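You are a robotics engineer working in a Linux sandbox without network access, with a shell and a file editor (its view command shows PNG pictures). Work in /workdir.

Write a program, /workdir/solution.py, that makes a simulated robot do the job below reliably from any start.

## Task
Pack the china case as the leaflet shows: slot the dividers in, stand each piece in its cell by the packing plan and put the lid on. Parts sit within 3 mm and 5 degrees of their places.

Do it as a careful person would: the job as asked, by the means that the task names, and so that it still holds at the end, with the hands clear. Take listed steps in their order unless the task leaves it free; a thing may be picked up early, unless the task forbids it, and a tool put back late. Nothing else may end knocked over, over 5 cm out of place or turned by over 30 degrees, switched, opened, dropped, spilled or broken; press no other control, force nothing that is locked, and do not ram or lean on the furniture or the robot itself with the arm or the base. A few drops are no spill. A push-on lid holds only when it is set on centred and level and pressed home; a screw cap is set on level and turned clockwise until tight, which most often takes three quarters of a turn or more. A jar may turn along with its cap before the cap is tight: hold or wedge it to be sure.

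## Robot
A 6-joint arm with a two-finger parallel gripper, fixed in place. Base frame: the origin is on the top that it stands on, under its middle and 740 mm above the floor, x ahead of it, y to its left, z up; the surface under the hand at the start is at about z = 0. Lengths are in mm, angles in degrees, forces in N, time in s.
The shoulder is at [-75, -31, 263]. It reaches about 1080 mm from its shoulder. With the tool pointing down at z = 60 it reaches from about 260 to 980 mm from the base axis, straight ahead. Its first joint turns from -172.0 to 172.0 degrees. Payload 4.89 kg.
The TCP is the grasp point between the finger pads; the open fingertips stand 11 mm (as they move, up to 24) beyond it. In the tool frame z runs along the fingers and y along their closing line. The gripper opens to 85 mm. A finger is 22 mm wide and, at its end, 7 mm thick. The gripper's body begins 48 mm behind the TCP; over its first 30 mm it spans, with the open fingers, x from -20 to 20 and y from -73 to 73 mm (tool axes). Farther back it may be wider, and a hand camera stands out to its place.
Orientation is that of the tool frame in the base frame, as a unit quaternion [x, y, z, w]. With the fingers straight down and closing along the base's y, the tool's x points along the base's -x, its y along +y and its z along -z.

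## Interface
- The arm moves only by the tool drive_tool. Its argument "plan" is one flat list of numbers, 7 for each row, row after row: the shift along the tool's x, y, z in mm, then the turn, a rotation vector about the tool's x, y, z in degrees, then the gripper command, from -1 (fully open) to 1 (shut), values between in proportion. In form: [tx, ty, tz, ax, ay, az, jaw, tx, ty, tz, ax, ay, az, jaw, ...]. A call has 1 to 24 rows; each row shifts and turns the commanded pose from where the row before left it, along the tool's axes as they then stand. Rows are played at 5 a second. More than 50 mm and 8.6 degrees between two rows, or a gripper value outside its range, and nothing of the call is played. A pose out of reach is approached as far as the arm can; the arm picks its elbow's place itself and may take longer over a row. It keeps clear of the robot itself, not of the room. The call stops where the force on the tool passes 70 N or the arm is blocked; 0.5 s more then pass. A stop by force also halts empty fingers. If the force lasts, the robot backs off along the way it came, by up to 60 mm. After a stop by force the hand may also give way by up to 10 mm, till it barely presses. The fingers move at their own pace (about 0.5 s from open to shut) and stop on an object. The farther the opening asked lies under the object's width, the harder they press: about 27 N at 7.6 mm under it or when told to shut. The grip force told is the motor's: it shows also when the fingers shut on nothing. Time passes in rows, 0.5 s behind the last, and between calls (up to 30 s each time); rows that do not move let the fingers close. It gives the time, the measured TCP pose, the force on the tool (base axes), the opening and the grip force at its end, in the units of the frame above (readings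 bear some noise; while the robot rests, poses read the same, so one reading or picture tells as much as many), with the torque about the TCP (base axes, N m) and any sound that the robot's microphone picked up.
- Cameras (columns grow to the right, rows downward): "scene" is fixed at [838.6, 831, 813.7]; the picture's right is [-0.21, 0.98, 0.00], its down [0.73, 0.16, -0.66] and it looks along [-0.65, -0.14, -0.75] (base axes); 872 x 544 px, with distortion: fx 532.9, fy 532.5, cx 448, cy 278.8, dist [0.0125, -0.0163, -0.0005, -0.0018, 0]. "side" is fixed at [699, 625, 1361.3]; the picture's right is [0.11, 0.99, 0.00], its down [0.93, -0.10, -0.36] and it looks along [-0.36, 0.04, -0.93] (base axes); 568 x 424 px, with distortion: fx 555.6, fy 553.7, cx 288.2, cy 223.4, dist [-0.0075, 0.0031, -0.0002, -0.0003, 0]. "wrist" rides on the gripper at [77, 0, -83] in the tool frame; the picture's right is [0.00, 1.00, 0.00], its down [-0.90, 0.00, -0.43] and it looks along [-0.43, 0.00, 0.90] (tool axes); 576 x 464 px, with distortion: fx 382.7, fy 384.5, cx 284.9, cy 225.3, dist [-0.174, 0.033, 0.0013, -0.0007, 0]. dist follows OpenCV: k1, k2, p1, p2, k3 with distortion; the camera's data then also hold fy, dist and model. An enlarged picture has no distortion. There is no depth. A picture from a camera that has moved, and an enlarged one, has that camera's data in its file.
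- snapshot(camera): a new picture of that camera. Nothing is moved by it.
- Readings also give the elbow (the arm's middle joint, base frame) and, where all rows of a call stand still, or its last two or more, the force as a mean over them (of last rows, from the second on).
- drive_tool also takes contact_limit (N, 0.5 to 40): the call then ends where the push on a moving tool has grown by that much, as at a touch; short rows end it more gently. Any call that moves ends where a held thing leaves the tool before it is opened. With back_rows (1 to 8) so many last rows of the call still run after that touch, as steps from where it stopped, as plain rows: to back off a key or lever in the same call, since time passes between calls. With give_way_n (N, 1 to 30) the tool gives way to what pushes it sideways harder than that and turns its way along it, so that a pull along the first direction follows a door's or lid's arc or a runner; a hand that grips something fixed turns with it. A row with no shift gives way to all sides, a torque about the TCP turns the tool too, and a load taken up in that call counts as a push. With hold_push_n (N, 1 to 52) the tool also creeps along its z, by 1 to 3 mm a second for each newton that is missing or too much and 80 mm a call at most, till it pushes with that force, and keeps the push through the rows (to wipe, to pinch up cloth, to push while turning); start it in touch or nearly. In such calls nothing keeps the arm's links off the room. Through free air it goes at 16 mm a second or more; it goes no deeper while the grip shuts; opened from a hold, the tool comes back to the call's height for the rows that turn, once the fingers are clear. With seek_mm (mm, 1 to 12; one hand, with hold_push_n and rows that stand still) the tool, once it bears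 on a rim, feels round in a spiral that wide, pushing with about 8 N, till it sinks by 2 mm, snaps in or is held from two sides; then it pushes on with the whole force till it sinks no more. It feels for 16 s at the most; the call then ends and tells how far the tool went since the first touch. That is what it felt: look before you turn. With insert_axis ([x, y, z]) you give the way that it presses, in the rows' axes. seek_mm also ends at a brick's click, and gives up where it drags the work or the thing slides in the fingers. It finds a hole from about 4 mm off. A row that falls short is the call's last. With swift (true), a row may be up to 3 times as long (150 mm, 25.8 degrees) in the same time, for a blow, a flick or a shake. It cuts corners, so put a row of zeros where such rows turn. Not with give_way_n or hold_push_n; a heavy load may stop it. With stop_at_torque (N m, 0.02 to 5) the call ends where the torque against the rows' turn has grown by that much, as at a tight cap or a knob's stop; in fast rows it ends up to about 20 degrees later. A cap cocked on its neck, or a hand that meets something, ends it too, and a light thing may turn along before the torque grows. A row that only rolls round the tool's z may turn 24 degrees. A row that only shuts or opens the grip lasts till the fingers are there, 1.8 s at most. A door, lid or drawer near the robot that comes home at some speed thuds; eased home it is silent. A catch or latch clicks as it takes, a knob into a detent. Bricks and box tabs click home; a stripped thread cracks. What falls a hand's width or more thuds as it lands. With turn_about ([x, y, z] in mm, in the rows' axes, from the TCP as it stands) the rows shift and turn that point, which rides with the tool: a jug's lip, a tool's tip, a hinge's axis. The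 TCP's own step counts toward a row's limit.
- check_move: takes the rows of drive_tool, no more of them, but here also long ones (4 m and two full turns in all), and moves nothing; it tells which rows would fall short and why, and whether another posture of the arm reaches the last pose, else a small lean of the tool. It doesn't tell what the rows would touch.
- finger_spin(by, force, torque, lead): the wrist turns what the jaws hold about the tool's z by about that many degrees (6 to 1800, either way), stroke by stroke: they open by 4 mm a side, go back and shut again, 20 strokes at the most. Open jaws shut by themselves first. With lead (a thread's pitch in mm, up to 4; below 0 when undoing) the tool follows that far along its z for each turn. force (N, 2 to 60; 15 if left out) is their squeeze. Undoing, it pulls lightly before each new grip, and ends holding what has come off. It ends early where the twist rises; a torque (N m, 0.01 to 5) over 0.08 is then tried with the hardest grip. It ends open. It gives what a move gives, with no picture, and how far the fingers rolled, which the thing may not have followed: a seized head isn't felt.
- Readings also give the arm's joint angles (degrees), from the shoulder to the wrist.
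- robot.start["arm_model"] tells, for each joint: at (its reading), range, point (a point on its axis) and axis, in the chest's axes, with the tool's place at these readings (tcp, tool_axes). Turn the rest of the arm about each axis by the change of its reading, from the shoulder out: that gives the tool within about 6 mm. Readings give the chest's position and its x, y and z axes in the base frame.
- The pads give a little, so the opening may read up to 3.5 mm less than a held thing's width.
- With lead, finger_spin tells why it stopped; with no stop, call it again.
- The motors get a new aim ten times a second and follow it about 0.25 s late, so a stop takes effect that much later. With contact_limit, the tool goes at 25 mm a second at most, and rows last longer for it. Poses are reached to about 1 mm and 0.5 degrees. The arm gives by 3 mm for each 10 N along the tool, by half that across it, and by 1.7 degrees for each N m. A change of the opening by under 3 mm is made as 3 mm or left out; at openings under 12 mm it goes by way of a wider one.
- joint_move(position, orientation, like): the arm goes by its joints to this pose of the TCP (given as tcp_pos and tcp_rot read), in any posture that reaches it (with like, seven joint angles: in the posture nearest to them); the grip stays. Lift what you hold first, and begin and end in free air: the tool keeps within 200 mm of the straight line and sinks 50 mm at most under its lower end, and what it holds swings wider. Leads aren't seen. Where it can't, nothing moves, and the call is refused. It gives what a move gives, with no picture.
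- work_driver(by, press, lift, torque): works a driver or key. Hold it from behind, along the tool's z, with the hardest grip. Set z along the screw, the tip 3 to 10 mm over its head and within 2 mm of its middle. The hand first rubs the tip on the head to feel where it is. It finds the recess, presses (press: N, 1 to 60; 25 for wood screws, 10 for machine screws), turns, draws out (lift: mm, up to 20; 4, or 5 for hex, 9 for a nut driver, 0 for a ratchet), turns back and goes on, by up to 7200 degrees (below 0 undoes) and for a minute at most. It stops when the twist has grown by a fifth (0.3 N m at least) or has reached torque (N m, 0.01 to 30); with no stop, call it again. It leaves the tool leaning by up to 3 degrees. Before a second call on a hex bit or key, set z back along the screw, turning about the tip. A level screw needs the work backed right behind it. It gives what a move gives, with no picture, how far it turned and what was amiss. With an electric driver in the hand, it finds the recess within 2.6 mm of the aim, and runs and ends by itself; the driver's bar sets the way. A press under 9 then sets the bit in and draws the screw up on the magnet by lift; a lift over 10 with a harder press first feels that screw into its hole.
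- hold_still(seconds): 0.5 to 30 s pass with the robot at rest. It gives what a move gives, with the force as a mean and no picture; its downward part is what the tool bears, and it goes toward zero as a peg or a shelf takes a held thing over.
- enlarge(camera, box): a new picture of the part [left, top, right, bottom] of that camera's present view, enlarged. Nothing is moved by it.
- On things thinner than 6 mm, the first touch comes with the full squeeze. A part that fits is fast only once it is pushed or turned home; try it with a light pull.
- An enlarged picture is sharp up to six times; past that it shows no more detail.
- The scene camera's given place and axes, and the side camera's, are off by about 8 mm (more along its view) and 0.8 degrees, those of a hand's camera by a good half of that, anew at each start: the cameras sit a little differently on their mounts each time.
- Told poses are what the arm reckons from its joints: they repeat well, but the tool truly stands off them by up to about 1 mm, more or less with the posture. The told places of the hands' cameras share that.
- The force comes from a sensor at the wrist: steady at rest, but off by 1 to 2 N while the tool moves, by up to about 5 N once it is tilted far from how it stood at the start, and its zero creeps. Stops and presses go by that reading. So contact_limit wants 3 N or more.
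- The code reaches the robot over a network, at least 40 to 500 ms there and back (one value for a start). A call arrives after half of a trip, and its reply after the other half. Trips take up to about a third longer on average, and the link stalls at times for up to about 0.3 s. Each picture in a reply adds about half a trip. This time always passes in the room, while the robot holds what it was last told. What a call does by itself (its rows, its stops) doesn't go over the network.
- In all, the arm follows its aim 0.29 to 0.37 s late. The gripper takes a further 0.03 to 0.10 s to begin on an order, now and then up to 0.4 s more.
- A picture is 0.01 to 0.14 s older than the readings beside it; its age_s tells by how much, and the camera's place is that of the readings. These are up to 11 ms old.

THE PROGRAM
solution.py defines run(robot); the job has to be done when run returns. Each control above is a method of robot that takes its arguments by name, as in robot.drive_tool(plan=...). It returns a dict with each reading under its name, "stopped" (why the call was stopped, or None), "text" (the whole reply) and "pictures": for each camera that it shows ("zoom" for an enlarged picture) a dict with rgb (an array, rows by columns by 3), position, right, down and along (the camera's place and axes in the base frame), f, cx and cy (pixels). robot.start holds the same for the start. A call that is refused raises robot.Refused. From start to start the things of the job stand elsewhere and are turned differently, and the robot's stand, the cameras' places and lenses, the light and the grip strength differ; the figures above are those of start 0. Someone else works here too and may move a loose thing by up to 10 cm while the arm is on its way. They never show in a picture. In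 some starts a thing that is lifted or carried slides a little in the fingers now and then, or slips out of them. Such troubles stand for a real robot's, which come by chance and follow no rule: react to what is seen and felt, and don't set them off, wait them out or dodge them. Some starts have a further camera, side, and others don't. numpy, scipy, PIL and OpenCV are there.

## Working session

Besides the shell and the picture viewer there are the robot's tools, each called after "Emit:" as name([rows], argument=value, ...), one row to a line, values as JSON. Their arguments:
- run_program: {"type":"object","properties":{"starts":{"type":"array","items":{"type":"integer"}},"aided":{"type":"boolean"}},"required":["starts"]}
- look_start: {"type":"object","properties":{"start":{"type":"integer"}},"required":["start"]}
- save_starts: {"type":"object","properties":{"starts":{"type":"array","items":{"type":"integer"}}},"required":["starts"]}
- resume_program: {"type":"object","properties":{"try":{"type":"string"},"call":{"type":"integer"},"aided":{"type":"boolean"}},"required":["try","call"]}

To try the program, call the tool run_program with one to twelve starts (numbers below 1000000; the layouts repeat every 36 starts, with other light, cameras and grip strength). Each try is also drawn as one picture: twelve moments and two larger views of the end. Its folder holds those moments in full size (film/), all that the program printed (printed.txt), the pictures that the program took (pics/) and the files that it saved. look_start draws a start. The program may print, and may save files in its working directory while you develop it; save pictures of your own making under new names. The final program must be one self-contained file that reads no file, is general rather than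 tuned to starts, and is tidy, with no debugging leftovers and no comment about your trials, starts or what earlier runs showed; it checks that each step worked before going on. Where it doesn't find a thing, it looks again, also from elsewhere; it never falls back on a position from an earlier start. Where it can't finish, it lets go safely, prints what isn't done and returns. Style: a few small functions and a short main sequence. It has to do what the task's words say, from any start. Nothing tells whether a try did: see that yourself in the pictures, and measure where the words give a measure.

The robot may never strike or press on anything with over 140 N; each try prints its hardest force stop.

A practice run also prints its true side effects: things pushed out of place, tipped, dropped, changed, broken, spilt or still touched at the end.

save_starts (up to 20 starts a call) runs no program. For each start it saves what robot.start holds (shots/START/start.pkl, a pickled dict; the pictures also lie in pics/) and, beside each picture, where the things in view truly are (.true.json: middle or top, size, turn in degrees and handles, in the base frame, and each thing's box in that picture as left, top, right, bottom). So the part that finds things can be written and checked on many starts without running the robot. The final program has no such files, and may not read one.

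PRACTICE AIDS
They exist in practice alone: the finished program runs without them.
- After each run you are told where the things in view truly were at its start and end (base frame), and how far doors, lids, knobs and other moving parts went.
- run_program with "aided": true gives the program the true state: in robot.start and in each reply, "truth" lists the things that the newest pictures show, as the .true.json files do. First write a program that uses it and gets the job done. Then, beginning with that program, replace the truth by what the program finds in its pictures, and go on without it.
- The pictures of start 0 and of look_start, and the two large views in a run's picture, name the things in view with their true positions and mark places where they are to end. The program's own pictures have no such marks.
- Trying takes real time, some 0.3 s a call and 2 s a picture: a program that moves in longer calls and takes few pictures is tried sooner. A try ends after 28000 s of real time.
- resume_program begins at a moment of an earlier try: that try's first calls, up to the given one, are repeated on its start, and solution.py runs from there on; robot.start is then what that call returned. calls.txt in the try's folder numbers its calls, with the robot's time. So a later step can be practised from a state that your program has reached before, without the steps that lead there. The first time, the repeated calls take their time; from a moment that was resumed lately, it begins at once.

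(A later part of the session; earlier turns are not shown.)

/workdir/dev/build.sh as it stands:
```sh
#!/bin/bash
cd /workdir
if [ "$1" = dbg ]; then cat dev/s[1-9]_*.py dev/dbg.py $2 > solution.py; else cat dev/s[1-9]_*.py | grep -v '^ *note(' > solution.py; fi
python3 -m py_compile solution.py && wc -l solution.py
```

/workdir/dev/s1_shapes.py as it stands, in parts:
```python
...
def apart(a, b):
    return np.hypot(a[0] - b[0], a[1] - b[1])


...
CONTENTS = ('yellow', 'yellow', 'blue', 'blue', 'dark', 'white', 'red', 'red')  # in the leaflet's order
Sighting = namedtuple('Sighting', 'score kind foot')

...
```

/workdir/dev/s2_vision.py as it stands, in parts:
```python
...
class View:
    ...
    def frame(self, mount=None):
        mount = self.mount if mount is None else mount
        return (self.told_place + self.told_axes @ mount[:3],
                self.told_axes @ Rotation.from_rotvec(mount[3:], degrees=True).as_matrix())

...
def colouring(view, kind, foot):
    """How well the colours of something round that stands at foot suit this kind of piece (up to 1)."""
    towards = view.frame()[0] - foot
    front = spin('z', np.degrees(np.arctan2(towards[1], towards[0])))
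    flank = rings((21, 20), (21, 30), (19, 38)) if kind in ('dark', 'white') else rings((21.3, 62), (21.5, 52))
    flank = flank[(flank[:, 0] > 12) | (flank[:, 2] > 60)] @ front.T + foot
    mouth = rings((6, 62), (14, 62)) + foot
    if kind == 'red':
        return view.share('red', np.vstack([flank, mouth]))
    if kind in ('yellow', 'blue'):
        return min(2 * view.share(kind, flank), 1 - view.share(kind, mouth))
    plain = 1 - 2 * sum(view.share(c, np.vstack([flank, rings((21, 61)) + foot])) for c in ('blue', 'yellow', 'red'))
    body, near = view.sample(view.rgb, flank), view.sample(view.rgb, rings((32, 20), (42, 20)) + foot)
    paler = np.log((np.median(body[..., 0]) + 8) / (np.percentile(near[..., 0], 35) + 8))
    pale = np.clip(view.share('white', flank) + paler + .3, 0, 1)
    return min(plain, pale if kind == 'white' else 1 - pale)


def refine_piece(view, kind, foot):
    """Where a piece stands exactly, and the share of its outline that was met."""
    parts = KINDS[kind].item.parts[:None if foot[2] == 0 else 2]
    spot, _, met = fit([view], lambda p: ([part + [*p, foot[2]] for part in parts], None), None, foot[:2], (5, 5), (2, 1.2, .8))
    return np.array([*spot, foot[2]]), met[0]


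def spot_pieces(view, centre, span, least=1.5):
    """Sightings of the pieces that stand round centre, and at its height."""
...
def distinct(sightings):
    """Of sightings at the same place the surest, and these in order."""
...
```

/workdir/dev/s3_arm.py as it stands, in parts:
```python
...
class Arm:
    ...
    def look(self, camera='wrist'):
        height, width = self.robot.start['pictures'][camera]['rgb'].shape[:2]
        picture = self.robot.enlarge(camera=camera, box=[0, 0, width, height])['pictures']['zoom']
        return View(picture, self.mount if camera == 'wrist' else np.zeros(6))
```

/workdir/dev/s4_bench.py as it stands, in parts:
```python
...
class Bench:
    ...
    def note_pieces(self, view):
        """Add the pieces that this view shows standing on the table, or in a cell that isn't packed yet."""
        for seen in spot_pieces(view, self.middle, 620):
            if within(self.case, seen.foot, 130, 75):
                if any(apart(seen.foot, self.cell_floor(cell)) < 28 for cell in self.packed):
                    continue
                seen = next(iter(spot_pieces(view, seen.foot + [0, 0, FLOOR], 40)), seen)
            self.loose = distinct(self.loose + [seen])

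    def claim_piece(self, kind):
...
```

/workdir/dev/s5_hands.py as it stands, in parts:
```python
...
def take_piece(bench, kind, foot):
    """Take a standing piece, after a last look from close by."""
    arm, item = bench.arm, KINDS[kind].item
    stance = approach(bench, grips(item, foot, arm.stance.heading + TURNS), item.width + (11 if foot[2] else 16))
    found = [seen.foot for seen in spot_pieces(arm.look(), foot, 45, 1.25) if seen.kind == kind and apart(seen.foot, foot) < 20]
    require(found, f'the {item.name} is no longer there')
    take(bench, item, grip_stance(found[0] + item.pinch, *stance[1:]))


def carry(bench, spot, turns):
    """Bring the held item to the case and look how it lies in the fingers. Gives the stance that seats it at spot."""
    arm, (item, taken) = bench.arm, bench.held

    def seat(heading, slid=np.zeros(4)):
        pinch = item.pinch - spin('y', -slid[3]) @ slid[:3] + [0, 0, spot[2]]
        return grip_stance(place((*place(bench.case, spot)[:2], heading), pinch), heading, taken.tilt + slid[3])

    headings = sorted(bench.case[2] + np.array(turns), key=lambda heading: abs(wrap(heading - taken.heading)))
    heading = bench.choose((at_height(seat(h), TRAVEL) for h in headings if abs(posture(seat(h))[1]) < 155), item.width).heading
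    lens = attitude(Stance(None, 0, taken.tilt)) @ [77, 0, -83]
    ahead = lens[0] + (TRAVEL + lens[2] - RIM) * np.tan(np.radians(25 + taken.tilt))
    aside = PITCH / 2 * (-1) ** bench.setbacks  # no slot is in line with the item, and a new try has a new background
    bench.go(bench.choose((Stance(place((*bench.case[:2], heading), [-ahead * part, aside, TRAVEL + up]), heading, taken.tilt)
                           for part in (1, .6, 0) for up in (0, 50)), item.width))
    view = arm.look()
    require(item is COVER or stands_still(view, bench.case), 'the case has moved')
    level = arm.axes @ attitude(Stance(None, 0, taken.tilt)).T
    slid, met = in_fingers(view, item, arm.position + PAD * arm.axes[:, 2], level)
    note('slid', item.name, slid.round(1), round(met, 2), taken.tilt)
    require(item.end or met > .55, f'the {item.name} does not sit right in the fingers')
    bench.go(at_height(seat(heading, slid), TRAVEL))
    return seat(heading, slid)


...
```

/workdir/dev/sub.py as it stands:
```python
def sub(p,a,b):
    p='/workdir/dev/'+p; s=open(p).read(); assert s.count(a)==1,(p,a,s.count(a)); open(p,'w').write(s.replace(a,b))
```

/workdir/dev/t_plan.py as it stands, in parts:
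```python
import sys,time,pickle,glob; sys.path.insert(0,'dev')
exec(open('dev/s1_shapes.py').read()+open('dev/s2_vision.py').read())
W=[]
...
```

View /workdir/v/a.png

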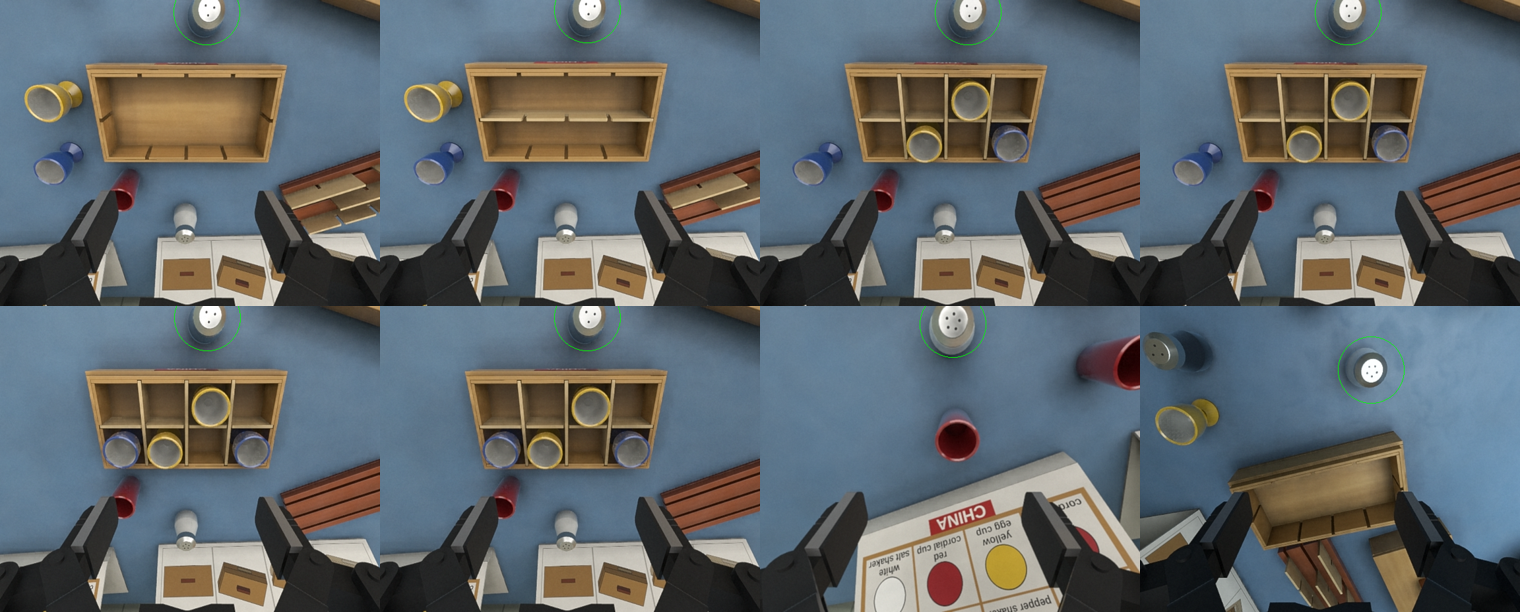

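```bash
cd /workdir && python3 - <<'E'
exec(open('/workdir/dev/sub.py').read())
sub('s1_shapes.py',"Sighting = namedtuple","SHAKERS = ('dark', 'white')\nSighting = namedtuple")
for f in ('s1_shapes.py','s2_vision.py'):
    p='/workdir/dev/'+f; s=open(p).read(); print(s.count("in ('dark', 'white')")); open(p,'w').write(s.replace("in ('dark', 'white')","in SHAKERS"))
sub('s2_vision.py','''def refine_piece(view''','''def lookalikes(view, kind, foot):
    """The kinds that this view cannot tell from this one: from straight above, a shaker's cap hides its colour."""
    lens = view.frame()[0] - foot
    return SHAKERS if kind in SHAKERS and np.hypot(*lens[:2]) < .12 * lens[2] else (kind,)


def refine_piece(view''')
sub('s5_hands.py','''    found = [seen.foot for seen in spot_pieces(arm.look(), foot, 45, 1.25) if seen.kind == kind and apart(seen.foot, foot) < 20]
''','''    view = arm.look()
    found = [seen.foot for seen in spot_pieces(view, foot, 45, 1.25)
             if kind in lookalikes(view, seen.kind, seen.foot) and apart(seen.foot, foot) < 20]
''')
sub('s4_bench.py','''            self.loose = distinct(self.loose + [seen])
''','''            if len(lookalikes(view, seen.kind, seen.foot)) == 1:
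                self.loose = distinct(self.loose + [seen])
''')
E
dev/build.sh dbg
cat > dev/chk.py <<'E'
# check pasted end states: reads lines "start N: ..." / "truly, at the end ..." from a file
import sys,re,numpy as np
for line in open(sys.argv[1]):
    s,rest=line.split(':',1)
    F=[(m[0].strip(),np.array(eval(m[1])),float(m[2])) for m in re.findall(r'([a-z ]+) (\[[^\]]*\]) ?(-?[\d.]+)',rest)]
    case=F[0]; a=np.radians(case[2]); R=np.array([[np.cos(a),np.sin(a)],[-np.sin(a),np.cos(a)]]); loc=lambda f:R@(f[1][:2]-case[1][:2])
    cells=np.array([(x,y) for y in(28,-28) for x in(-84,-28,28,84)]); grid=['?']*8; e=[]
    for f in F[1:]:
        if f[0] in('e','c','s','p'):
            d=np.linalg.norm(cells-loc(f),axis=1); grid[d.argmin()]=f[0]; e.append(d.min())
    de=[min(np.hypot(*(loc(f)-[x,0])) for x in(-56,0,56)) for f in F if f[0]=='d']; lid=[f for f in F if f[0]=='l'][0]
    print(s,''.join(grid[:4]),''.join(grid[4:]),'piece %.1f div %.1f lid %.1f'%(max(e),max(de),np.hypot(*loc(lid))))
E
cat > /tmp/e.txt <<'E'
26: k [512,113] 144; d [512,114] 0; d [467,146] 0; d [558,81] 0; d [513,114] 0; e [428,141] 0; e [564,43] 0; e [552,120] 0; e [473,108] 0; c [597,86] 0; c [505,152] 0; s [462,185] 0; p [520,75] 0; l [513,114] 0
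27: k [590,-174] -50; d [590,-174] 0; d [554,-132] 0; d [626,-217] 0; e [556,-93] 0; e [666,-220] 0; e [551,-172] 0; e [629,-178] 0; c [586,-212] 0; c [515,-128] 0; s [623,-257] 0; p [593,-136] 0; l [589,-174] 0
28: k [539,-291] -46; d [500,-251] 0; d [578,-331] 0; d [539,-290] 0; e [501,-213] 0; e [617,-332] 0; e [579,-293] 0; e [499,-291] 0; c [460,-248] 0; c [537,-330] 0; s [577,-371] 0; p [540,-252] 0; l [539,-291] 0
30: k [523,-298] -45; d [523,-299] 0; d [483,-259] 0; d [562,-338] 0; e [484,-220] 0; e [601,-338] 0; e [563,-298] 0; e [484,-299] 0; c [524,-337] 0; c [445,-259] 0; s [562,-378] 0; p [523,-259] 0; l [523,-299] 0
31: k [648,-285] -47; d [647,-285] 0; d [609,-244] 0; d [686,-325] 0; e [724,-326] 0; e [612,-204] 0; e [608,-284] 0; e [686,-287] 0; c [646,-325] 0; c [569,-244] 0; s [683,-365] 0; p [649,-244] 0; l [647,-285] 0
32: k [512,-176] 2; d [456,-178] 0; d [568,-174] 0; e [593,-145] 0; e [426,-151] 0; e [484,-205] 0; c [428,-207] 0; c [541,-204] 0; s [596,-201] 0; p [482,-150] 0; l [511,-176] 0
33: k [492,-397] -85; d [491,-397] 0; d [487,-341] 0; d [496,-452] 0; d [491,-396] 0; e [527,-477] 0; e [512,-310] 0; e [461,-371] 0; e [522,-422] 0; c [456,-315] 0; c [466,-426] 0; s [470,-483] 0; p [517,-366] 0; l [492,-396] 0
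34: k [534,-223] -171; d [589,-215] 0; d [478,-232] 0; d [533,-224] 0; e [454,-264] 0; e [619,-238] 0; e [556,-191] 0; e [510,-255] 0; c [611,-182] 0; c [502,-199] 0; s [446,-209] 0; p [565,-247] 0; l [534,-224] 0
35: k [591,-326] -47; d [592,-325] 0; d [630,-366] 0; d [553,-285] 0; e [668,-368] 0; e [554,-246] 0; e [552,-326] 0; e [630,-327] 0; c [513,-282] 0; s [629,-406] 0; p [593,-286] 0; l [591,-326] 0
E
python3 dev/chk.py /tmp/e.txt
```

```text
2
1
1463 solution.py
26 epee cecs piece 2.1 div 1.4 lid 1.4
27 epee cecs piece 2.0 div 0.9 lid 1.0
28 epee cecs piece 2.1 div 1.0 lid 0.0
30 epee cecs piece 1.3 div 1.0 lid 1.0
31 epee cecs piece 2.2 div 1.0 lid 1.0
32 ep?e cecs piece 2.0 div 0.1 lid 1.0
33 epee cecs piece 1.4 div 1.4 lid 1.0
34 epee cecs piece 2.4 div 1.4 lid 1.0
35 epee ce?s piece 1.7 div 1.4 lid 0.0
```

```bash
cd /workdir && cat > dev/last.py <<'E'
import sys,glob
from PIL import Image, ImageDraw
D=sorted(glob.glob('/workdir/runs/%s_*'%sys.argv[1]),key=lambda d:int(d.split('start')[-1]))
o=Image.new('RGB',(4*340,220*((len(D)+3)//4)))
for i,d in enumerate(D):
    P=sorted(glob.glob(d+'/pics/*_zoom.png'),key=lambda p:int(p.split('/')[-1].split('_')[0]))
    im=Image.open(P[-3]).convert('RGB').crop((100,50,470,290)).resize((340,220)); ImageDraw.Draw(im).text((4,4),d.split('start')[-1],fill='white')
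    o.paste(im,(i%4*340,i//4*220))
o.save('/workdir/v/a.png')
E
python3 dev/last.py 039
```

```text
(no output)
```

View /workdir/v/a.png

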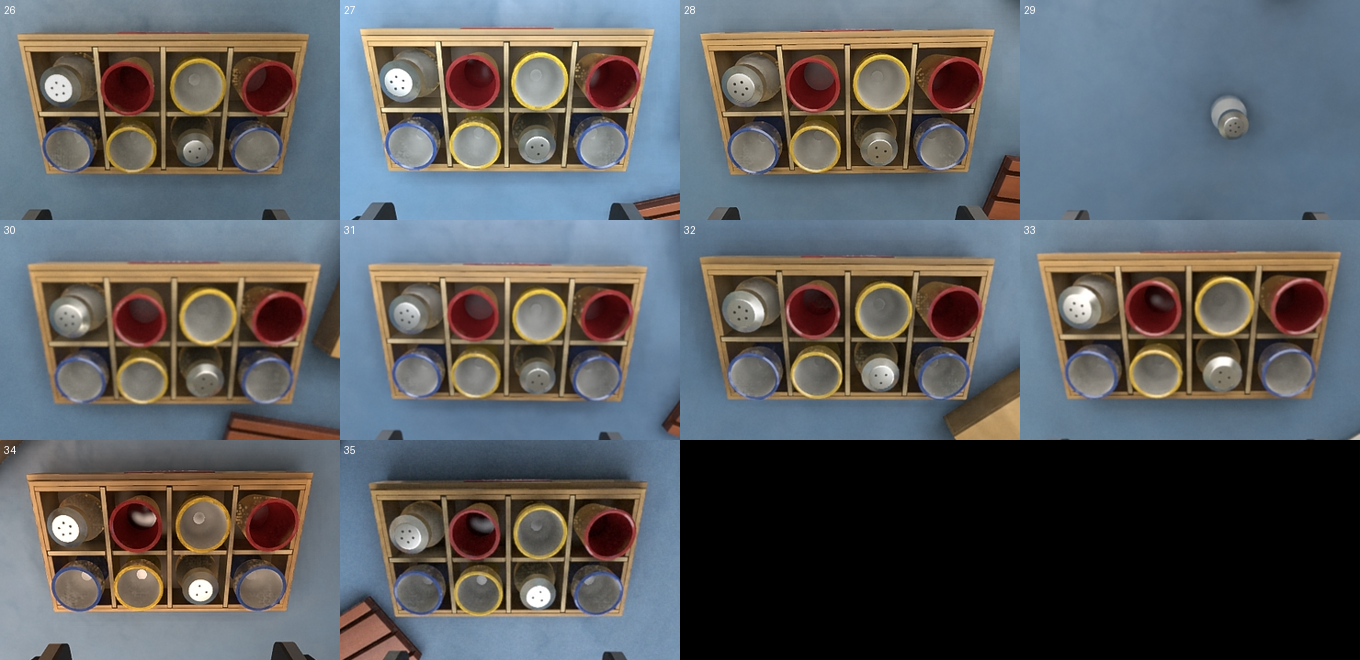

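Emit:
run_program(starts=[29,62,63,64,65,66,67,68,69,70,71,101], aided=true)

```text
start 29: the program ran to its end; ended at 667 s after 583 calls; force stops 0; side effects: none; picture: runs/040_start29/film.png
truly, at the start (base frame, mm): china case middle [615.0, -105.0, 25.0], turned 40.0 degrees; long divider middle [524.0, 193.0, 26.0], turned -34.0 degrees; short divider middle [424.0, 176.0, 26.0], turned -34.0 degrees; short divider middle [545.0, 94.0, 26.0], turned -34.0 degrees; short divider middle [504.0, 164.0, 26.0], turned -34.0 degrees; egg cup middle [924.0, -360.0, 31.0], turned 62.0 degrees; egg cup middle [724.0, -245.0, 31.0], turned 77.0 degrees; egg cup middle [471.0, -266.0, 31.0], turned -157.0 degrees; egg cup middle [830.0, -377.0, 31.0], turned -167.0 degrees; cordial cup middle [848.0, -220.0, 32.0], turned 159.0 degrees; cordial cup middle [622.0, -366.0, 32.0], turned -12.0 degrees; salt shaker middle [760.0, -462.0, 33.0], turned -140.0 degrees; pepper shaker middle [933.0, -574.0, 33.0], turned 8.0 degrees; china case lid middle [306.0, -4.0, 33.0], turned -13.0 degrees; divider rack middle [504.0, 164.0, 9.0], turned -34.0 degrees; leaflet middle [749.0, 183.0, 133.0], turned -45.0 degrees
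truly, at the end (base frame, mm): china case middle [616.0, -106.0, 25.0], turned 40.0 degrees; long divider middle [616.0, -107.0, 29.0], turned 40.0 degrees; short divider middle [573.0, -143.0, 29.0], turned 130.0 degrees; short divider middle [658.0, -70.0, 29.0], turned -50.0 degrees; short divider middle [616.0, -107.0, 29.0], turned -50.0 degrees; egg cup middle [534.0, -140.0, 39.0], turned 16.0 degrees; egg cup middle [662.0, -31.0, 39.0], turned 32.0 degrees; egg cup middle [611.0, -145.0, 39.0], turned 167.0 degrees; egg cup middle [618.0, -68.0, 39.0], turned 148.0 degrees; cordial cup middle [655.0, -111.0, 40.0], turned 115.0 degrees; cordial cup middle [571.0, -183.0, 40.0], turned -47.0 degrees; salt shaker middle [697.0, -74.0, 41.0], turned -175.0 degrees; pepper shaker middle [575.0, -103.0, 41.0], turned 27.0 degrees; china case lid middle [615.0, -107.0, 73.0], turned 40.0 degrees; leaflet middle [749.0, 183.0, 133.0], turned -45.0 degrees; divider rack middle [504.0, 164.0, 9.0], turned -34.0 degrees

start 62: the program ran to its end; ended at 762 s after 534 calls; force stops 0; side effects: none; picture: runs/040_start62/film.png
truly, at the start (base frame, mm): china case middle [512.0, 113.0, 25.0], turned 144.0 degrees; long divider middle [853.0, 256.0, 26.0], turned -137.0 degrees; short divider middle [859.0, 357.0, 26.0], turned -137.0 degrees; short divider middle [752.0, 258.0, 26.0], turned -137.0 degrees; short divider middle [829.0, 282.0, 26.0], turned -137.0 degrees; egg cup middle [452.0, -203.0, 31.0], turned 39.0 degrees; egg cup middle [615.0, -72.0, 31.0], turned -28.0 degrees; egg cup middle [362.0, 44.0, 31.0], turned 121.0 degrees; egg cup middle [402.0, -23.0, 31.0], turned -89.0 degrees; cordial cup middle [478.0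, -86.0, 32.0], turned -28.0 degrees; cordial cup middle [241.0, -103.0, 32.0], turned 7.0 degrees; salt shaker middle [349.0, -183.0, 33.0], turned 163.0 degrees; pepper shaker middle [291.0, -361.0, 33.0], turned -150.0 degrees; china case lid middle [609.0, 371.0, 33.0], turned -162.0 degrees; leaflet middle [898.0, 59.0, 133.0], turned -144.0 degrees; divider rack middle [829.0, 282.0, 9.0], turned -137.0 degrees
truly, at the end (base frame, mm): china case middle [512.0, 113.0, 25.0], turned 144.0 degrees; long divider middle [512.0, 114.0, 29.0], turned 144.0 degrees; short divider middle [467.0, 146.0, 29.0], turned -126.0 degrees; short divider middle [557.0, 81.0, 29.0], turned -126.0 degrees; short divider middle [512.0, 114.0, 29.0], turned -125.0 degrees; egg cup middle [426.0, 141.0, 39.0], turned 84.0 degrees; egg cup middle [563.0, 43.0, 39.0], turned 17.0 degrees; egg cup middle [471.0, 107.0, 39.0], turned 166.0 degrees; egg cup middle [550.0, 120.0, 39.0], turned -44.0 degrees; cordial cup middle [504.0, 152.0, 40.0], turned 17.0 degrees; cordial cup middle [596.0, 88.0, 40.0], turned -18.0 degrees; salt shaker middle [460.0, 186.0, 41.0], turned -152.0 degrees; pepper shaker middle [518.0, 76.0, 41.0], turned -105.0 degrees; china case lid middle [511.0, 113.0, 73.0], turned 144.0 degrees

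start 63: the program ran to its end; ended at 1857 s after 1146 calls; force stops 0; side effects: none; picture: runs/040_start63/film.png
truly, at the start (base frame, mm): china case middle [590.0, -173.0, 25.0], turned -50.0 degrees; long divider middle [547.0, 165.0, 26.0], turned -35.0 degrees; short divider middle [447.0, 149.0, 26.0], turned -35.0 degrees; short divider middle [567.0, 66.0, 26.0], turned -35.0 degrees; short divider middle [527.0, 136.0, 26.0], turned -35.0 degrees; egg cup middle [653.0, -59.0, 31.0], turned 59.0 degrees; egg cup middle [946.0, -348.0, 31.0], turned 131.0 degrees; egg cup middle [891.0, -468.0, 31.0], turned 150.0 degrees; egg cup middle [765.0, -255.0, 31.0], turned 26.0 degrees; cordial cup middle [857.0, -223.0, 32.0], turned 122.0 degrees; cordial cup middle [806.0, -172.0, 32.0], turned -17.0 degrees; salt shaker middle [851.0, -382.0, 33.0], turned 109.0 degrees; pepper shaker middle [756.0, -379.0, 33.0], turned -143.0 degrees; china case lid middle [361.0, 53.0, 33.0], turned -47.0 degrees
truly, at the end (base frame, mm): china case middle [589.0, -173.0, 25.0], turned -49.0 degrees; long divider middle [590.0, -173.0, 29.0], turned 131.0 degrees; short divider middle [553.0, -131.0, 29.0], turned 41.0 degrees; short divider middle [626.0, -215.0, 29.0], turned 41.0 degrees; short divider middle [590.0, -173.0, 29.0], turned 41.0 degrees; egg cup middle [555.0, -90.0, 39.0], turned 18.0 degrees; egg cup middle [666.0, -219.0, 39.0], turned 111.0 degrees; egg cup middle [628.0, -175.0, 39.0], turned 86.0 degrees; egg cup middle [549.0, -171.0, 39.0], turned 83.0 degrees; cordial cup middle [586.0, -212.0, 40.0], turned 162.0 degrees; cordial cup middle [513.0, -127.0, 40.0], turned -62.0 degrees; salt shaker middle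 [623.0, -255.0, 41.0], turned 62.0 degrees; pepper shaker middle [591.0, -133.0, 41.0], turned -98.0 degrees; china case lid middle [589.0, -174.0, 73.0], turned 131.0 degrees

start 64: the program ran to its end; ended at 960 s after 851 calls; force stops 0; side effects: none; picture: runs/040_start64/film.png
truly, at the start (base frame, mm): china case middle [539.0, -291.0, 25.0], turned -46.0 degrees; long divider middle [458.0, 40.0, 26.0], turned -55.0 degrees; short divider middle [359.0, 61.0, 26.0], turned -55.0 degrees; short divider middle [441.0, -60.0, 26.0], turned -55.0 degrees; short divider middle [429.0, 20.0, 26.0], turned -55.0 degrees; egg cup middle [684.0, -206.0, 31.0], turned -4.0 degrees; egg cup middle [932.0, -489.0, 31.0], turned 66.0 degrees; egg cup middle [719.0, -273.0, 31.0], turned -145.0 degrees; egg cup middle [789.0, -615.0, 31.0], turned 73.0 degrees; cordial cup middle [675.0, -533.0, 32.0], turned 124.0 degrees; cordial cup middle [549.0, -535.0, 32.0], turned 28.0 degrees; salt shaker middle [730.0, -402.0, 33.0], turned 13.0 degrees; pepper shaker middle [617.0, -624.0, 33.0], turned 96.0 degrees; china case lid middle [256.0, -172.0, 33.0], turned -70.0 degrees
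truly, at the end (base frame, mm): china case middle [539.0, -290.0, 25.0], turned -46.0 degrees; long divider middle [539.0, -290.0, 29.0], turned 134.0 degrees; short divider middle [500.0, -250.0, 29.0], turned -136.0 degrees; short divider middle [578.0, -330.0, 29.0], turned -136.0 degrees; short divider middle [539.0, -291.0, 29.0], turned -136.0 degrees; egg cup middle [616.0, -332.0, 39.0], turned -49.0 degrees; egg cup middle [500.0, -210.0, 39.0], turned 41.0 degrees; egg cup middle [578.0, -293.0, 39.0], turned -100.0 degrees; egg cup middle [499.0, -291.0, 39.0], turned 68.0 degrees; cordial cup middle [675.0, -533.0, 32.0], turned 124.0 degrees; cordial cup middle [549.0, -535.0, 32.0], turned 28.0 degrees; salt shaker middle [645.0, -407.0, 20.0], turned -145.0 degrees; pepper shaker middle [539.0, -252.0, 41.0], turned 141.0 degrees; china case lid middle [256.0, -172.0, 33.0], turned -70.0 degrees; packing plan middle [977.0, -239.0, 113.0], turned -41.0 degrees
Stopped, as something is in the way at the salt shaker. Not done: salt shaker, cordial cup, cordial cup, lid.

start 65: the program ran to its end; ended at 768 s after 629 calls; force stops 0; side effects: none; picture: runs/040_start65/film.png
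truly, at the start (base frame, mm): china case middle [615.0, -105.0, 25.0], turned 40.0 degrees; long divider middle [524.0, 193.0, 26.0], turned -34.0 degrees; short divider middle [424.0, 176.0, 26.0], turned -34.0 degrees; short divider middle [545.0, 94.0, 26.0], turned -34.0 degrees; short divider middle [504.0, 164.0, 26.0], turned -34.0 degrees; egg cup middle [924.0, -360.0, 31.0], turned 62.0 degrees; egg cup middle [724.0, -246.0, 31.0], turned 77.0 degrees; egg cup middle [471.0, -267.0, 31.0], turned -157.0 degrees; egg cup middle [830.0, -377.0, 31.0], turned -167.0 degrees; cordial cup middle [848.0, -220.0, 32.0], turned 159.0 degrees; cordial cup middle [622.0, -366.0, 32.0], turned -12.0 degrees; salt shaker middle [760.0, -462.0, 33.0], turned -140.0 degrees; pepper shaker middle [933.0, -574.0, 33.0], turned 8.0 degrees; china case lid middle [306.0, -4.0, 33.0], turned -13.0 degrees; divider rack middle [504.0, 164.0, 9.0], turned -34.0 degrees; leaflet middle [749.0, 183.0, 133.0], turned -45.0 degrees
truly, at the end (base frame, mm): china case middle [615.0, -105.0, 25.0], turned 40.0 degrees; long divider middle [615.0, -105.0, 29.0], turned 40.0 degrees; short divider middle [572.0, -142.0, 29.0], turned 130.0 degrees; short divider middle [658.0, -68.0, 29.0], turned -50.0 degrees; short divider middle [615.0, -105.0, 29.0], turned -50.0 degrees; egg cup middle [533.0, -138.0, 39.0], turned 27.0 degrees; egg cup middle [662.0, -31.0, 39.0], turned 32.0 degrees; egg cup middle [611.0, -146.0, 39.0], turned 166.0 degrees; egg cup middle [618.0, -67.0, 39.0], turned 148.0 degrees; cordial cup middle [570.0, -181.0, 40.0], turned -149.0 degrees; cordial cup middle [655.0, -110.0, 40.0], turned -47.0 degrees; salt shaker middle [696.0, -73.0, 41.0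], turned -176.0 degrees; pepper shaker middle [576.0, -104.0, 41.0], turned -57.0 degrees; china case lid middle [615.0, -106.0, 73.0], turned 40.0 degrees; leaflet middle [749.0, 183.0, 133.0], turned -45.0 degrees; divider rack middle [504.0, 164.0, 9.0], turned -34.0 degrees

start 66: the program ran to its end; ended at 749 s after 535 calls; force stops 0; side effects: none; picture: runs/040_start66/film.png
truly, at the start (base frame, mm): china case middle [523.0, -297.0, 25.0], turned -45.0 degrees; long divider middle [542.0, -21.0, 26.0], turned -56.0 degrees; short divider middle [443.0, -1.0, 26.0], turned -56.0 degrees; short divider middle [525.0, -121.0, 26.0], turned -56.0 degrees; short divider middle [513.0, -41.0, 26.0], turned -56.0 degrees; egg cup middle [881.0, -369.0, 31.0], turned -165.0 degrees; egg cup middle [558.0, -497.0, 31.0], turned 76.0 degrees; egg cup middle [671.0, -264.0, 31.0], turned -82.0 degrees; egg cup middle [851.0, -692.0, 31.0], turned 5.0 degrees; cordial cup middle [951.0, -454.0, 32.0], turned -160.0 degrees; cordial cup middle [714.0, -441.0, 32.0], turned 23.0 degrees; salt shaker middle [759.0, -222.0, 33.0], turned -25.0 degrees; pepper shaker middle [444.0, -554.0, 33.0], turned -33.0 degrees; china case lid middle [304.0, -117.0, 33.0], turned -57.0 degrees; divider rack middle [513.0, -41.0, 9.0], turned -56.0 degrees; leaflet middle [704.0, 72.0, 133.0], turned -48.0 degrees
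truly, at the end (base frame, mm): china case middle [523.0, -297.0, 25.0], turned -46.0 degrees; long divider middle [524.0, -297.0, 29.0], turned 134.0 degrees; short divider middle [484.0, -257.0, 29.0], turned -136.0 degrees; short divider middle [563.0, -337.0, 29.0], turned -136.0 degrees; short divider middle [523.0, -297.0, 29.0], turned -136.0 degrees; egg cup middle [485.0, -218.0, 39.0], turned -120.0 degrees; egg cup middle [602.0, -337.0, 39.0], turned 126.0 degrees; egg cup middle [562.0, -296.0, 39.0], turned -127.0 degrees; egg cup middle [483.0, -297.0, 39.0], turned 37.0 degrees; cordial cup middle [444.0, -257.0, 40.0], turned -165.0 degrees; cordial cup middle [523.0, -336.0, 40.0], turned -21.0 degrees; salt shaker middle [563.0, -376.0, 41.0], turned 10.0 degrees; pepper shaker middle [524.0, -257.0, 41.0], turned -78.0 degrees; china case lid middle [524.0, -297.0, 73.0], turned -46.0 degrees; divider rack middle [513.0, -41.0, 9.0], turned -56.0 degrees

start 67: the program ran to its end; ended at 712 s after 519 calls; force stops 0; side effects: none; picture: runs/040_start67/film.png
truly, at the start (base frame, mm): china case middle [648.0, -285.0, 25.0], turned -47.0 degrees; long divider middle [542.0, 57.0, 26.0], turned -68.0 degrees; short divider middle [450.0, 99.0, 26.0], turned -68.0 degrees; short divider middle [504.0, -37.0, 26.0], turned -68.0 degrees; short divider middle [509.0, 44.0, 26.0], turned -68.0 degrees; egg cup middle [874.0, -451.0, 31.0], turned 166.0 degrees; egg cup middle [964.0, -437.0, 31.0], turned 147.0 degrees; egg cup middle [490.0, -529.0, 31.0], turned -140.0 degrees; egg cup middle [883.0, -308.0, 31.0], turned -137.0 degrees; cordial cup middle [830.0, -221.0, 32.0], turned -18.0 degrees; cordial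 cup middle [844.0, -367.0, 32.0], turned 2.0 degrees; salt shaker middle [736.0, -118.0, 33.0], turned 107.0 degrees; pepper shaker middle [744.0, -451.0, 33.0], turned 168.0 degrees; china case lid middle [340.0, -176.0, 33.0], turned -24.0 degrees
truly, at the end (base frame, mm): china case middle [649.0, -286.0, 25.0], turned -47.0 degrees; long divider middle [648.0, -286.0, 29.0], turned -47.0 degrees; short divider middle [610.0, -244.0, 29.0], turned -137.0 degrees; short divider middle [649.0, -286.0, 29.0], turned -137.0 degrees; short divider middle [686.0, -327.0, 29.0], turned -137.0 degrees; egg cup middle [612.0, -205.0, 39.0], turned 152.0 degrees; egg cup middle [726.0, -329.0, 39.0], turned 113.0 degrees; egg cup middle [687.0, -287.0, 39.0], turned 176.0 degrees; egg cup middle [609.0, -284.0, 39.0], turned 178.0 degrees; cordial cup middle [647.0, -325.0, 40.0], turned 27.0 degrees; cordial cup middle [571.0, -242.0, 40.0], turned -42.0 degrees; salt shaker middle [685.0, -366.0, 41.0], turned 152.0 degrees; pepper shaker middle [650.0, -246.0, 41.0], turned 123.0 degrees; china case lid middle [649.0, -286.0, 73.0], turned 133.0 degrees

start 68: the program ran to its end; ended at 832 s after 594 calls; force stops 0; side effects: none; picture: runs/040_start68/film.png
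truly, at the start (base frame, mm): china case middle [512.0, -176.0, 25.0], turned 2.0 degrees; long divider middle [435.0, 207.0, 26.0], turned -41.0 degrees; short divider middle [334.0, 202.0, 26.0], turned -41.0 degrees; short divider middle [444.0, 106.0, 26.0], turned -41.0 degrees; short divider middle [412.0, 181.0, 26.0], turned -41.0 degrees; egg cup middle [662.0, -292.0, 31.0], turned -168.0 degrees; egg cup middle [860.0, -366.0, 31.0], turned -145.0 degrees; egg cup middle [477.0, -420.0, 31.0], turned 51.0 degrees; egg cup middle [770.0, -52.0, 31.0], turned -107.0 degrees; cordial cup middle [845.0, -116.0, 32.0], turned -9.0 degrees; cordial cup middle [779.0, -192.0, 32.0], turned -71.0 degrees; salt shaker middle [812.0, -284.0, 33.0], turned -108.0 degrees; pepper shaker middle [946.0, -262.0, 33.0], turned 39.0 degrees; china case lid middle [258.0, -22.0, 33.0], turned -47.0 degrees
truly, at the end (base frame, mm): china case middle [512.0, -177.0, 25.0], turned 2.0 degrees; long divider middle [512.0, -178.0, 29.0], turned 2.0 degrees; short divider middle [455.0, -180.0, 29.0], turned -88.0 degrees; short divider middle [568.0, -176.0, 29.0], turned -88.0 degrees; short divider middle [512.0, -178.0, 29.0], turned -88.0 degrees; egg cup middle [427.0, -153.0, 39.0], turned 148.0 degrees; egg cup middle [595.0, -147.0, 39.0], turned -179.0 degrees; egg cup middle [485.0, -207.0, 39.0], turned 7.0 degrees; egg cup middle [538.0, -149.0, 39.0], turned -157.0 degrees; cordial cup middle [541.0, -205.0, 40.0], turned -54.0 degrees; cordial cup middle [429.0, -209.0, 40.0], turned -25.0 degrees; salt shaker middle [596.0, -203.0, 41.0], turned -152.0 degrees; pepper shaker middle [482.0, -150.0, 41.0], turned 45.0 degrees; china case lid middle [512.0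, -177.0, 73.0], turned 2.0 degrees

start 69: the program ran to its end; ended at 667 s after 577 calls; force stops 0; side effects: none; picture: runs/040_start69/film.png
truly, at the start (base frame, mm): china case middle [492.0, -397.0, 25.0], turned -85.0 degrees; long divider middle [376.0, -56.0, 26.0], turned -48.0 degrees; short divider middle [275.0, -50.0, 26.0], turned -48.0 degrees; short divider middle [374.0, -157.0, 26.0], turned -48.0 degrees; short divider middle [350.0, -80.0, 26.0], turned -48.0 degrees; egg cup middle [624.0, -262.0, 31.0], turned -44.0 degrees; egg cup middle [873.0, -518.0, 31.0], turned 97.0 degrees; egg cup middle [531.0, -633.0, 31.0], turned 17.0 degrees; egg cup middle [752.0, -530.0, 31.0], turned 49.0 degrees; cordial cup middle [635.0, -655.0, 32.0], turned 127.0 degrees; cordial cup middle [654.0, -506.0, 32.0], turned 29.0 degrees; salt shaker middle [613.0, -573.0, 33.0], turned 85.0 degrees; pepper shaker middle [447.0, -685.0, 33.0], turned 42.0 degrees; china case lid middle [187.0, -282.0, 33.0], turned -61.0 degrees
truly, at the end (base frame, mm): china case middle [492.0, -397.0, 25.0], turned -85.0 degrees; long divider middle [492.0, -397.0, 29.0], turned -85.0 degrees; short divider middle [487.0, -342.0, 29.0], turned 5.0 degrees; short divider middle [496.0, -454.0, 29.0], turned 5.0 degrees; short divider middle [492.0, -398.0, 29.0], turned 5.0 degrees; egg cup middle [526.0, -479.0, 39.0], turned 1.0 degrees; egg cup middle [512.0, -311.0, 39.0], turned 47.0 degrees; egg cup middle [522.0, -423.0, 39.0], turned 62.0 degrees; egg cup middle [462.0, -372.0, 39.0], turned 93.0 degrees; cordial cup middle [466.0, -427.0, 40.0], turned 77.0 degrees; cordial cup middle [457.0, -316.0, 40.0], turned 77.0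 degrees; salt shaker middle [471.0, -483.0, 41.0], turned 130.0 degrees; pepper shaker middle [518.0, -368.0, 41.0], turned 87.0 degrees; china case lid middle [492.0, -398.0, 73.0], turned -85.0 degrees

start 70: the program ran to its end; ended at 695 s after 539 calls; force stops 1, the hardest at 70 N; side effects: none; picture: runs/040_start70/film.png
truly, at the start (base frame, mm): china case middle [534.0, -223.0, 25.0], turned -171.0 degrees; long divider middle [464.0, 104.0, 26.0], turned -44.0 degrees; short divider middle [363.0, 103.0, 26.0], turned -44.0 degrees; short divider middle [469.0, 3.0, 26.0], turned -44.0 degrees; short divider middle [440.0, 79.0, 26.0], turned -44.0 degrees; egg cup middle [778.0, -187.0, 31.0], turned 117.0 degrees; egg cup middle [636.0, -592.0, 31.0], turned -5.0 degrees; egg cup middle [887.0, -420.0, 31.0], turned 23.0 degrees; egg cup middle [953.0, -324.0, 31.0], turned 36.0 degrees; cordial cup middle [731.0, -355.0, 32.0], turned 62.0 degrees; cordial cup middle [580.0, -530.0, 32.0], turned -84.0 degrees; salt shaker middle [606.0, -393.0, 33.0], turned -65.0 degrees; pepper shaker middle [877.0, -296.0, 33.0], turned 41.0 degrees; china case lid middle [288.0, -73.0, 33.0], turned -44.0 degrees; leaflet middle [674.0, 145.0, 133.0], turned -48.0 degrees; divider rack middle [440.0, 79.0, 9.0], turned -44.0 degrees
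truly, at the end (base frame, mm): china case middle [532.0, -225.0, 25.0], turned -171.0 degrees; long divider middle [532.0, -226.0, 29.0], turned 9.0 degrees; short divider middle [588.0, -216.0, 29.0], turned -81.0 degrees; short divider middle [476.0, -235.0, 29.0], turned -81.0 degrees; short divider middle [532.0, -226.0, 29.0], turned -81.0 degrees; egg cup middle [454.0, -265.0, 39.0], turned 72.0 degrees; egg cup middle [619.0, -240.0, 39.0], turned -51.0 degrees; egg cup middle [555.0, -194.0, 39.0], turned 57.0 degrees; egg cup middle [509.0, -257.0, 39.0], turned 61.0 degrees; cordial cup middle [500.0, -202.0, 40.0], turned 107.0 degrees; cordial cup middle [610.0, -184.0, 40.0], turned -37.0 degrees; salt shaker middle [444.0, -211.0, 41.0], turned -109.0 degrees; pepper shaker middle [565.0, -248.0, 41.0], turned -4.0 degrees; china case lid middle [531.0, -226.0, 73.0], turned 9.0 degrees

start 71: the program ran to its end; ended at 643 s after 557 calls; force stops 0; side effects: none; picture: runs/040_start71/film.png
truly, at the start (base frame, mm): china case middle [591.0, -325.0, 25.0], turned -47.0 degrees; long divider middle [878.0, -426.0, 26.0], turned 164.0 degrees; short divider middle [967.0, -379.0, 26.0], turned 164.0 degrees; short divider middle [826.0, -339.0, 26.0], turned 164.0 degrees; short divider middle [887.0, -393.0, 26.0], turned 164.0 degrees; egg cup middle [480.0, -96.0, 31.0], turned -6.0 degrees; egg cup middle [377.0, -435.0, 31.0], turned 143.0 degrees; egg cup middle [386.0, -247.0, 31.0], turned 20.0 degrees; egg cup middle [262.0, -114.0, 31.0], turned -114.0 degrees; cordial cup middle [154.0, -439.0, 32.0], turned -111.0 degrees; cordial cup middle [631.0, -144.0, 32.0], turned 25.0 degrees; salt shaker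 middle [274.0, -347.0, 33.0], turned 0.0 degrees; pepper shaker middle [506.0, 47.0, 33.0], turned 160.0 degrees; china case lid middle [915.0, -168.0, 33.0], turned -171.0 degrees
truly, at the end (base frame, mm): china case middle [592.0, -325.0, 25.0], turned -47.0 degrees; long divider middle [592.0, -325.0, 29.0], turned 133.0 degrees; short divider middle [630.0, -366.0, 29.0], turned -137.0 degrees; short divider middle [554.0, -285.0, 29.0], turned -137.0 degrees; short divider middle [592.0, -325.0, 29.0], turned -137.0 degrees; egg cup middle [670.0, -369.0, 39.0], turned 39.0 degrees; egg cup middle [553.0, -245.0, 39.0], turned 99.0 degrees; egg cup middle [630.0, -327.0, 39.0], turned 65.0 degrees; egg cup middle [551.0, -324.0, 39.0], turned -130.0 degrees; cordial cup middle [590.0, -366.0, 40.0], turned -152.0 degrees; cordial cup middle [513.0, -283.0, 40.0], turned 69.0 degrees; salt shaker middle [628.0, -405.0, 41.0], turned -45.0 degrees; pepper shaker middle [593.0, -286.0, 41.0], turned 115.0 degrees; china case lid middle [591.0, -326.0, 73.0], turned 133.0 degrees; leaflet middle [746.0, -605.0, 133.0], turned -179.0 degrees; packing plan middle [346.0, -571.0, 113.0], turned 180.0 degrees

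start 101: the program ran to its end; ended at 710 s after 561 calls; force stops 0; side effects: none; picture: runs/040_start101/film.png
truly, at the start (base frame, mm): china case middle [615.0, -105.0, 25.0], turned 40.0 degrees; long divider middle [524.0, 193.0, 26.0], turned -34.0 degrees; short divider middle [424.0, 176.0, 26.0], turned -34.0 degrees; short divider middle [545.0, 94.0, 26.0], turned -34.0 degrees; short divider middle [504.0, 164.0, 26.0], turned -34.0 degrees; egg cup middle [924.0, -360.0, 31.0], turned 62.0 degrees; egg cup middle [724.0, -246.0, 31.0], turned 77.0 degrees; egg cup middle [471.0, -267.0, 31.0], turned -157.0 degrees; egg cup middle [830.0, -377.0, 31.0], turned -167.0 degrees; cordial cup middle [848.0, -220.0, 32.0], turned 159.0 degrees; cordial cup middle [622.0, -366.0, 32.0], turned -12.0 degrees; salt shaker middle [760.0, -462.0, 33.0], turned -140.0 degrees; pepper shaker middle [933.0, -574.0, 33.0], turned 8.0 degrees; china case lid middle [306.0, -4.0, 33.0], turned -13.0 degrees; divider rack middle [504.0, 164.0, 9.0], turned -34.0 degrees; leaflet middle [749.0, 183.0, 133.0], turned -45.0 degrees
truly, at the end (base frame, mm): china case middle [615.0, -105.0, 25.0], turned 40.0 degrees; long divider middle [615.0, -105.0, 29.0], turned 40.0 degrees; short divider middle [573.0, -142.0, 29.0], turned -50.0 degrees; short divider middle [658.0, -69.0, 29.0], turned -50.0 degrees; short divider middle [616.0, -105.0, 29.0], turned -50.0 degrees; egg cup middle [661.0, -31.0, 39.0], turned 16.0 degrees; egg cup middle [533.0, -140.0, 39.0], turned 32.0 degrees; egg cup middle [612.0, -146.0, 39.0], turned 168.0 degrees; egg cup middle [618.0, -66.0, 39.0], turned 148.0 degrees; cordial cup middle [655.0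, -108.0, 40.0], turned 115.0 degrees; cordial cup middle [570.0, -182.0, 40.0], turned -47.0 degrees; salt shaker middle [697.0, -73.0, 41.0], turned -176.0 degrees; pepper shaker middle [576.0, -103.0, 41.0], turned -58.0 degrees; china case lid middle [614.0, -105.0, 73.0], turned 40.0 degrees; leaflet middle [749.0, 183.0, 133.0], turned -45.0 degrees; divider rack middle [504.0, 164.0, 9.0], turned -34.0 degrees
```

```bash
cd /workdir; python3 dev/ver.py 040 12; cat dev/lg.sh
```

```text
29 n8+4 piece 2.1 div 1.0 lid 1.4 z73 tilt 0 | 
62 n8+4 piece 2.1 div 1.0 lid 1.0 z73 tilt 0 | 419:cordial cup is no longer there
63 n8+4 piece 1.2 div 1.0 lid 1.0 z73 tilt 0 | 93:long divider does not go into its slots; 307:fingers missed the yellow egg cup; 359:yellow egg cup SLIP; 466:thing is in the way of the yellow egg cup; 555:thing is in the way of the yellow egg cup; 643:thing is in the way of the yellow egg cup; 740:yellow egg cup SLIP
64 n8+4 piece 190.2 div 1.0 lid 306.6 z33 tilt 97 | 161:short divider SLIP; 417:salt shaker SLIP; 489:thing is in the way at the salt shaker; 562:thing is in the way at the salt shaker; 633:thing is in the way at the salt shaker; 704:thing is in the way at the salt shaker; 775:thing is in the way at the salt shaker; 846:thing is in the way at the salt shaker
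65 n8+4 piece 2.5 div 1.0 lid 1.0 z73 tilt 0 | 472:cordial cup SLIP
66 n8+4 piece 2.0 div 1.1 lid 1.0 z73 tilt 0 | 301:blue egg cup SLIP
67 n8+4 piece 1.7 div 1.3 lid 0.0 z73 tilt 0 | 
68 n8+4 piece 1.4 div 1.5 lid 0.0 z73 tilt 0 | 163:short divider SLIP; 355:blue egg cup is no longer there; 405:pepper shaker is no longer there
69 n8+4 piece 1.4 div 1.5 lid 1.0 z73 tilt 0 | 119:short divider SLIP
70 n8+4 piece 1.1 div 1.4 lid 1.4 z73 tilt 0 | 424:cordial cup is no longer there
71 n8+4 piece 2.3 div 1.0 lid 1.4 z73 tilt 0 | 474:cordial cup is no longer there
101 n8+4 piece 2.5 div 1.3 lid 1.0 z73 tilt 0 | 
#!/bin/bash
# lg.sh RUN START from to
awk -v a=$3 -v b=$4 '/^[0-9]/{n=$1} n>=a && n<=b' /workdir/runs/$1_start$2/log.txt | grep -v '^# go' | sed 's/insert_=\[[^]]*\]//; s/stopped in row/STOP/; s/: the force on the tool changed by*//; s/ T \[[^]]*\]//; s/  */ /g' | cut -c1-${5:-150}
```

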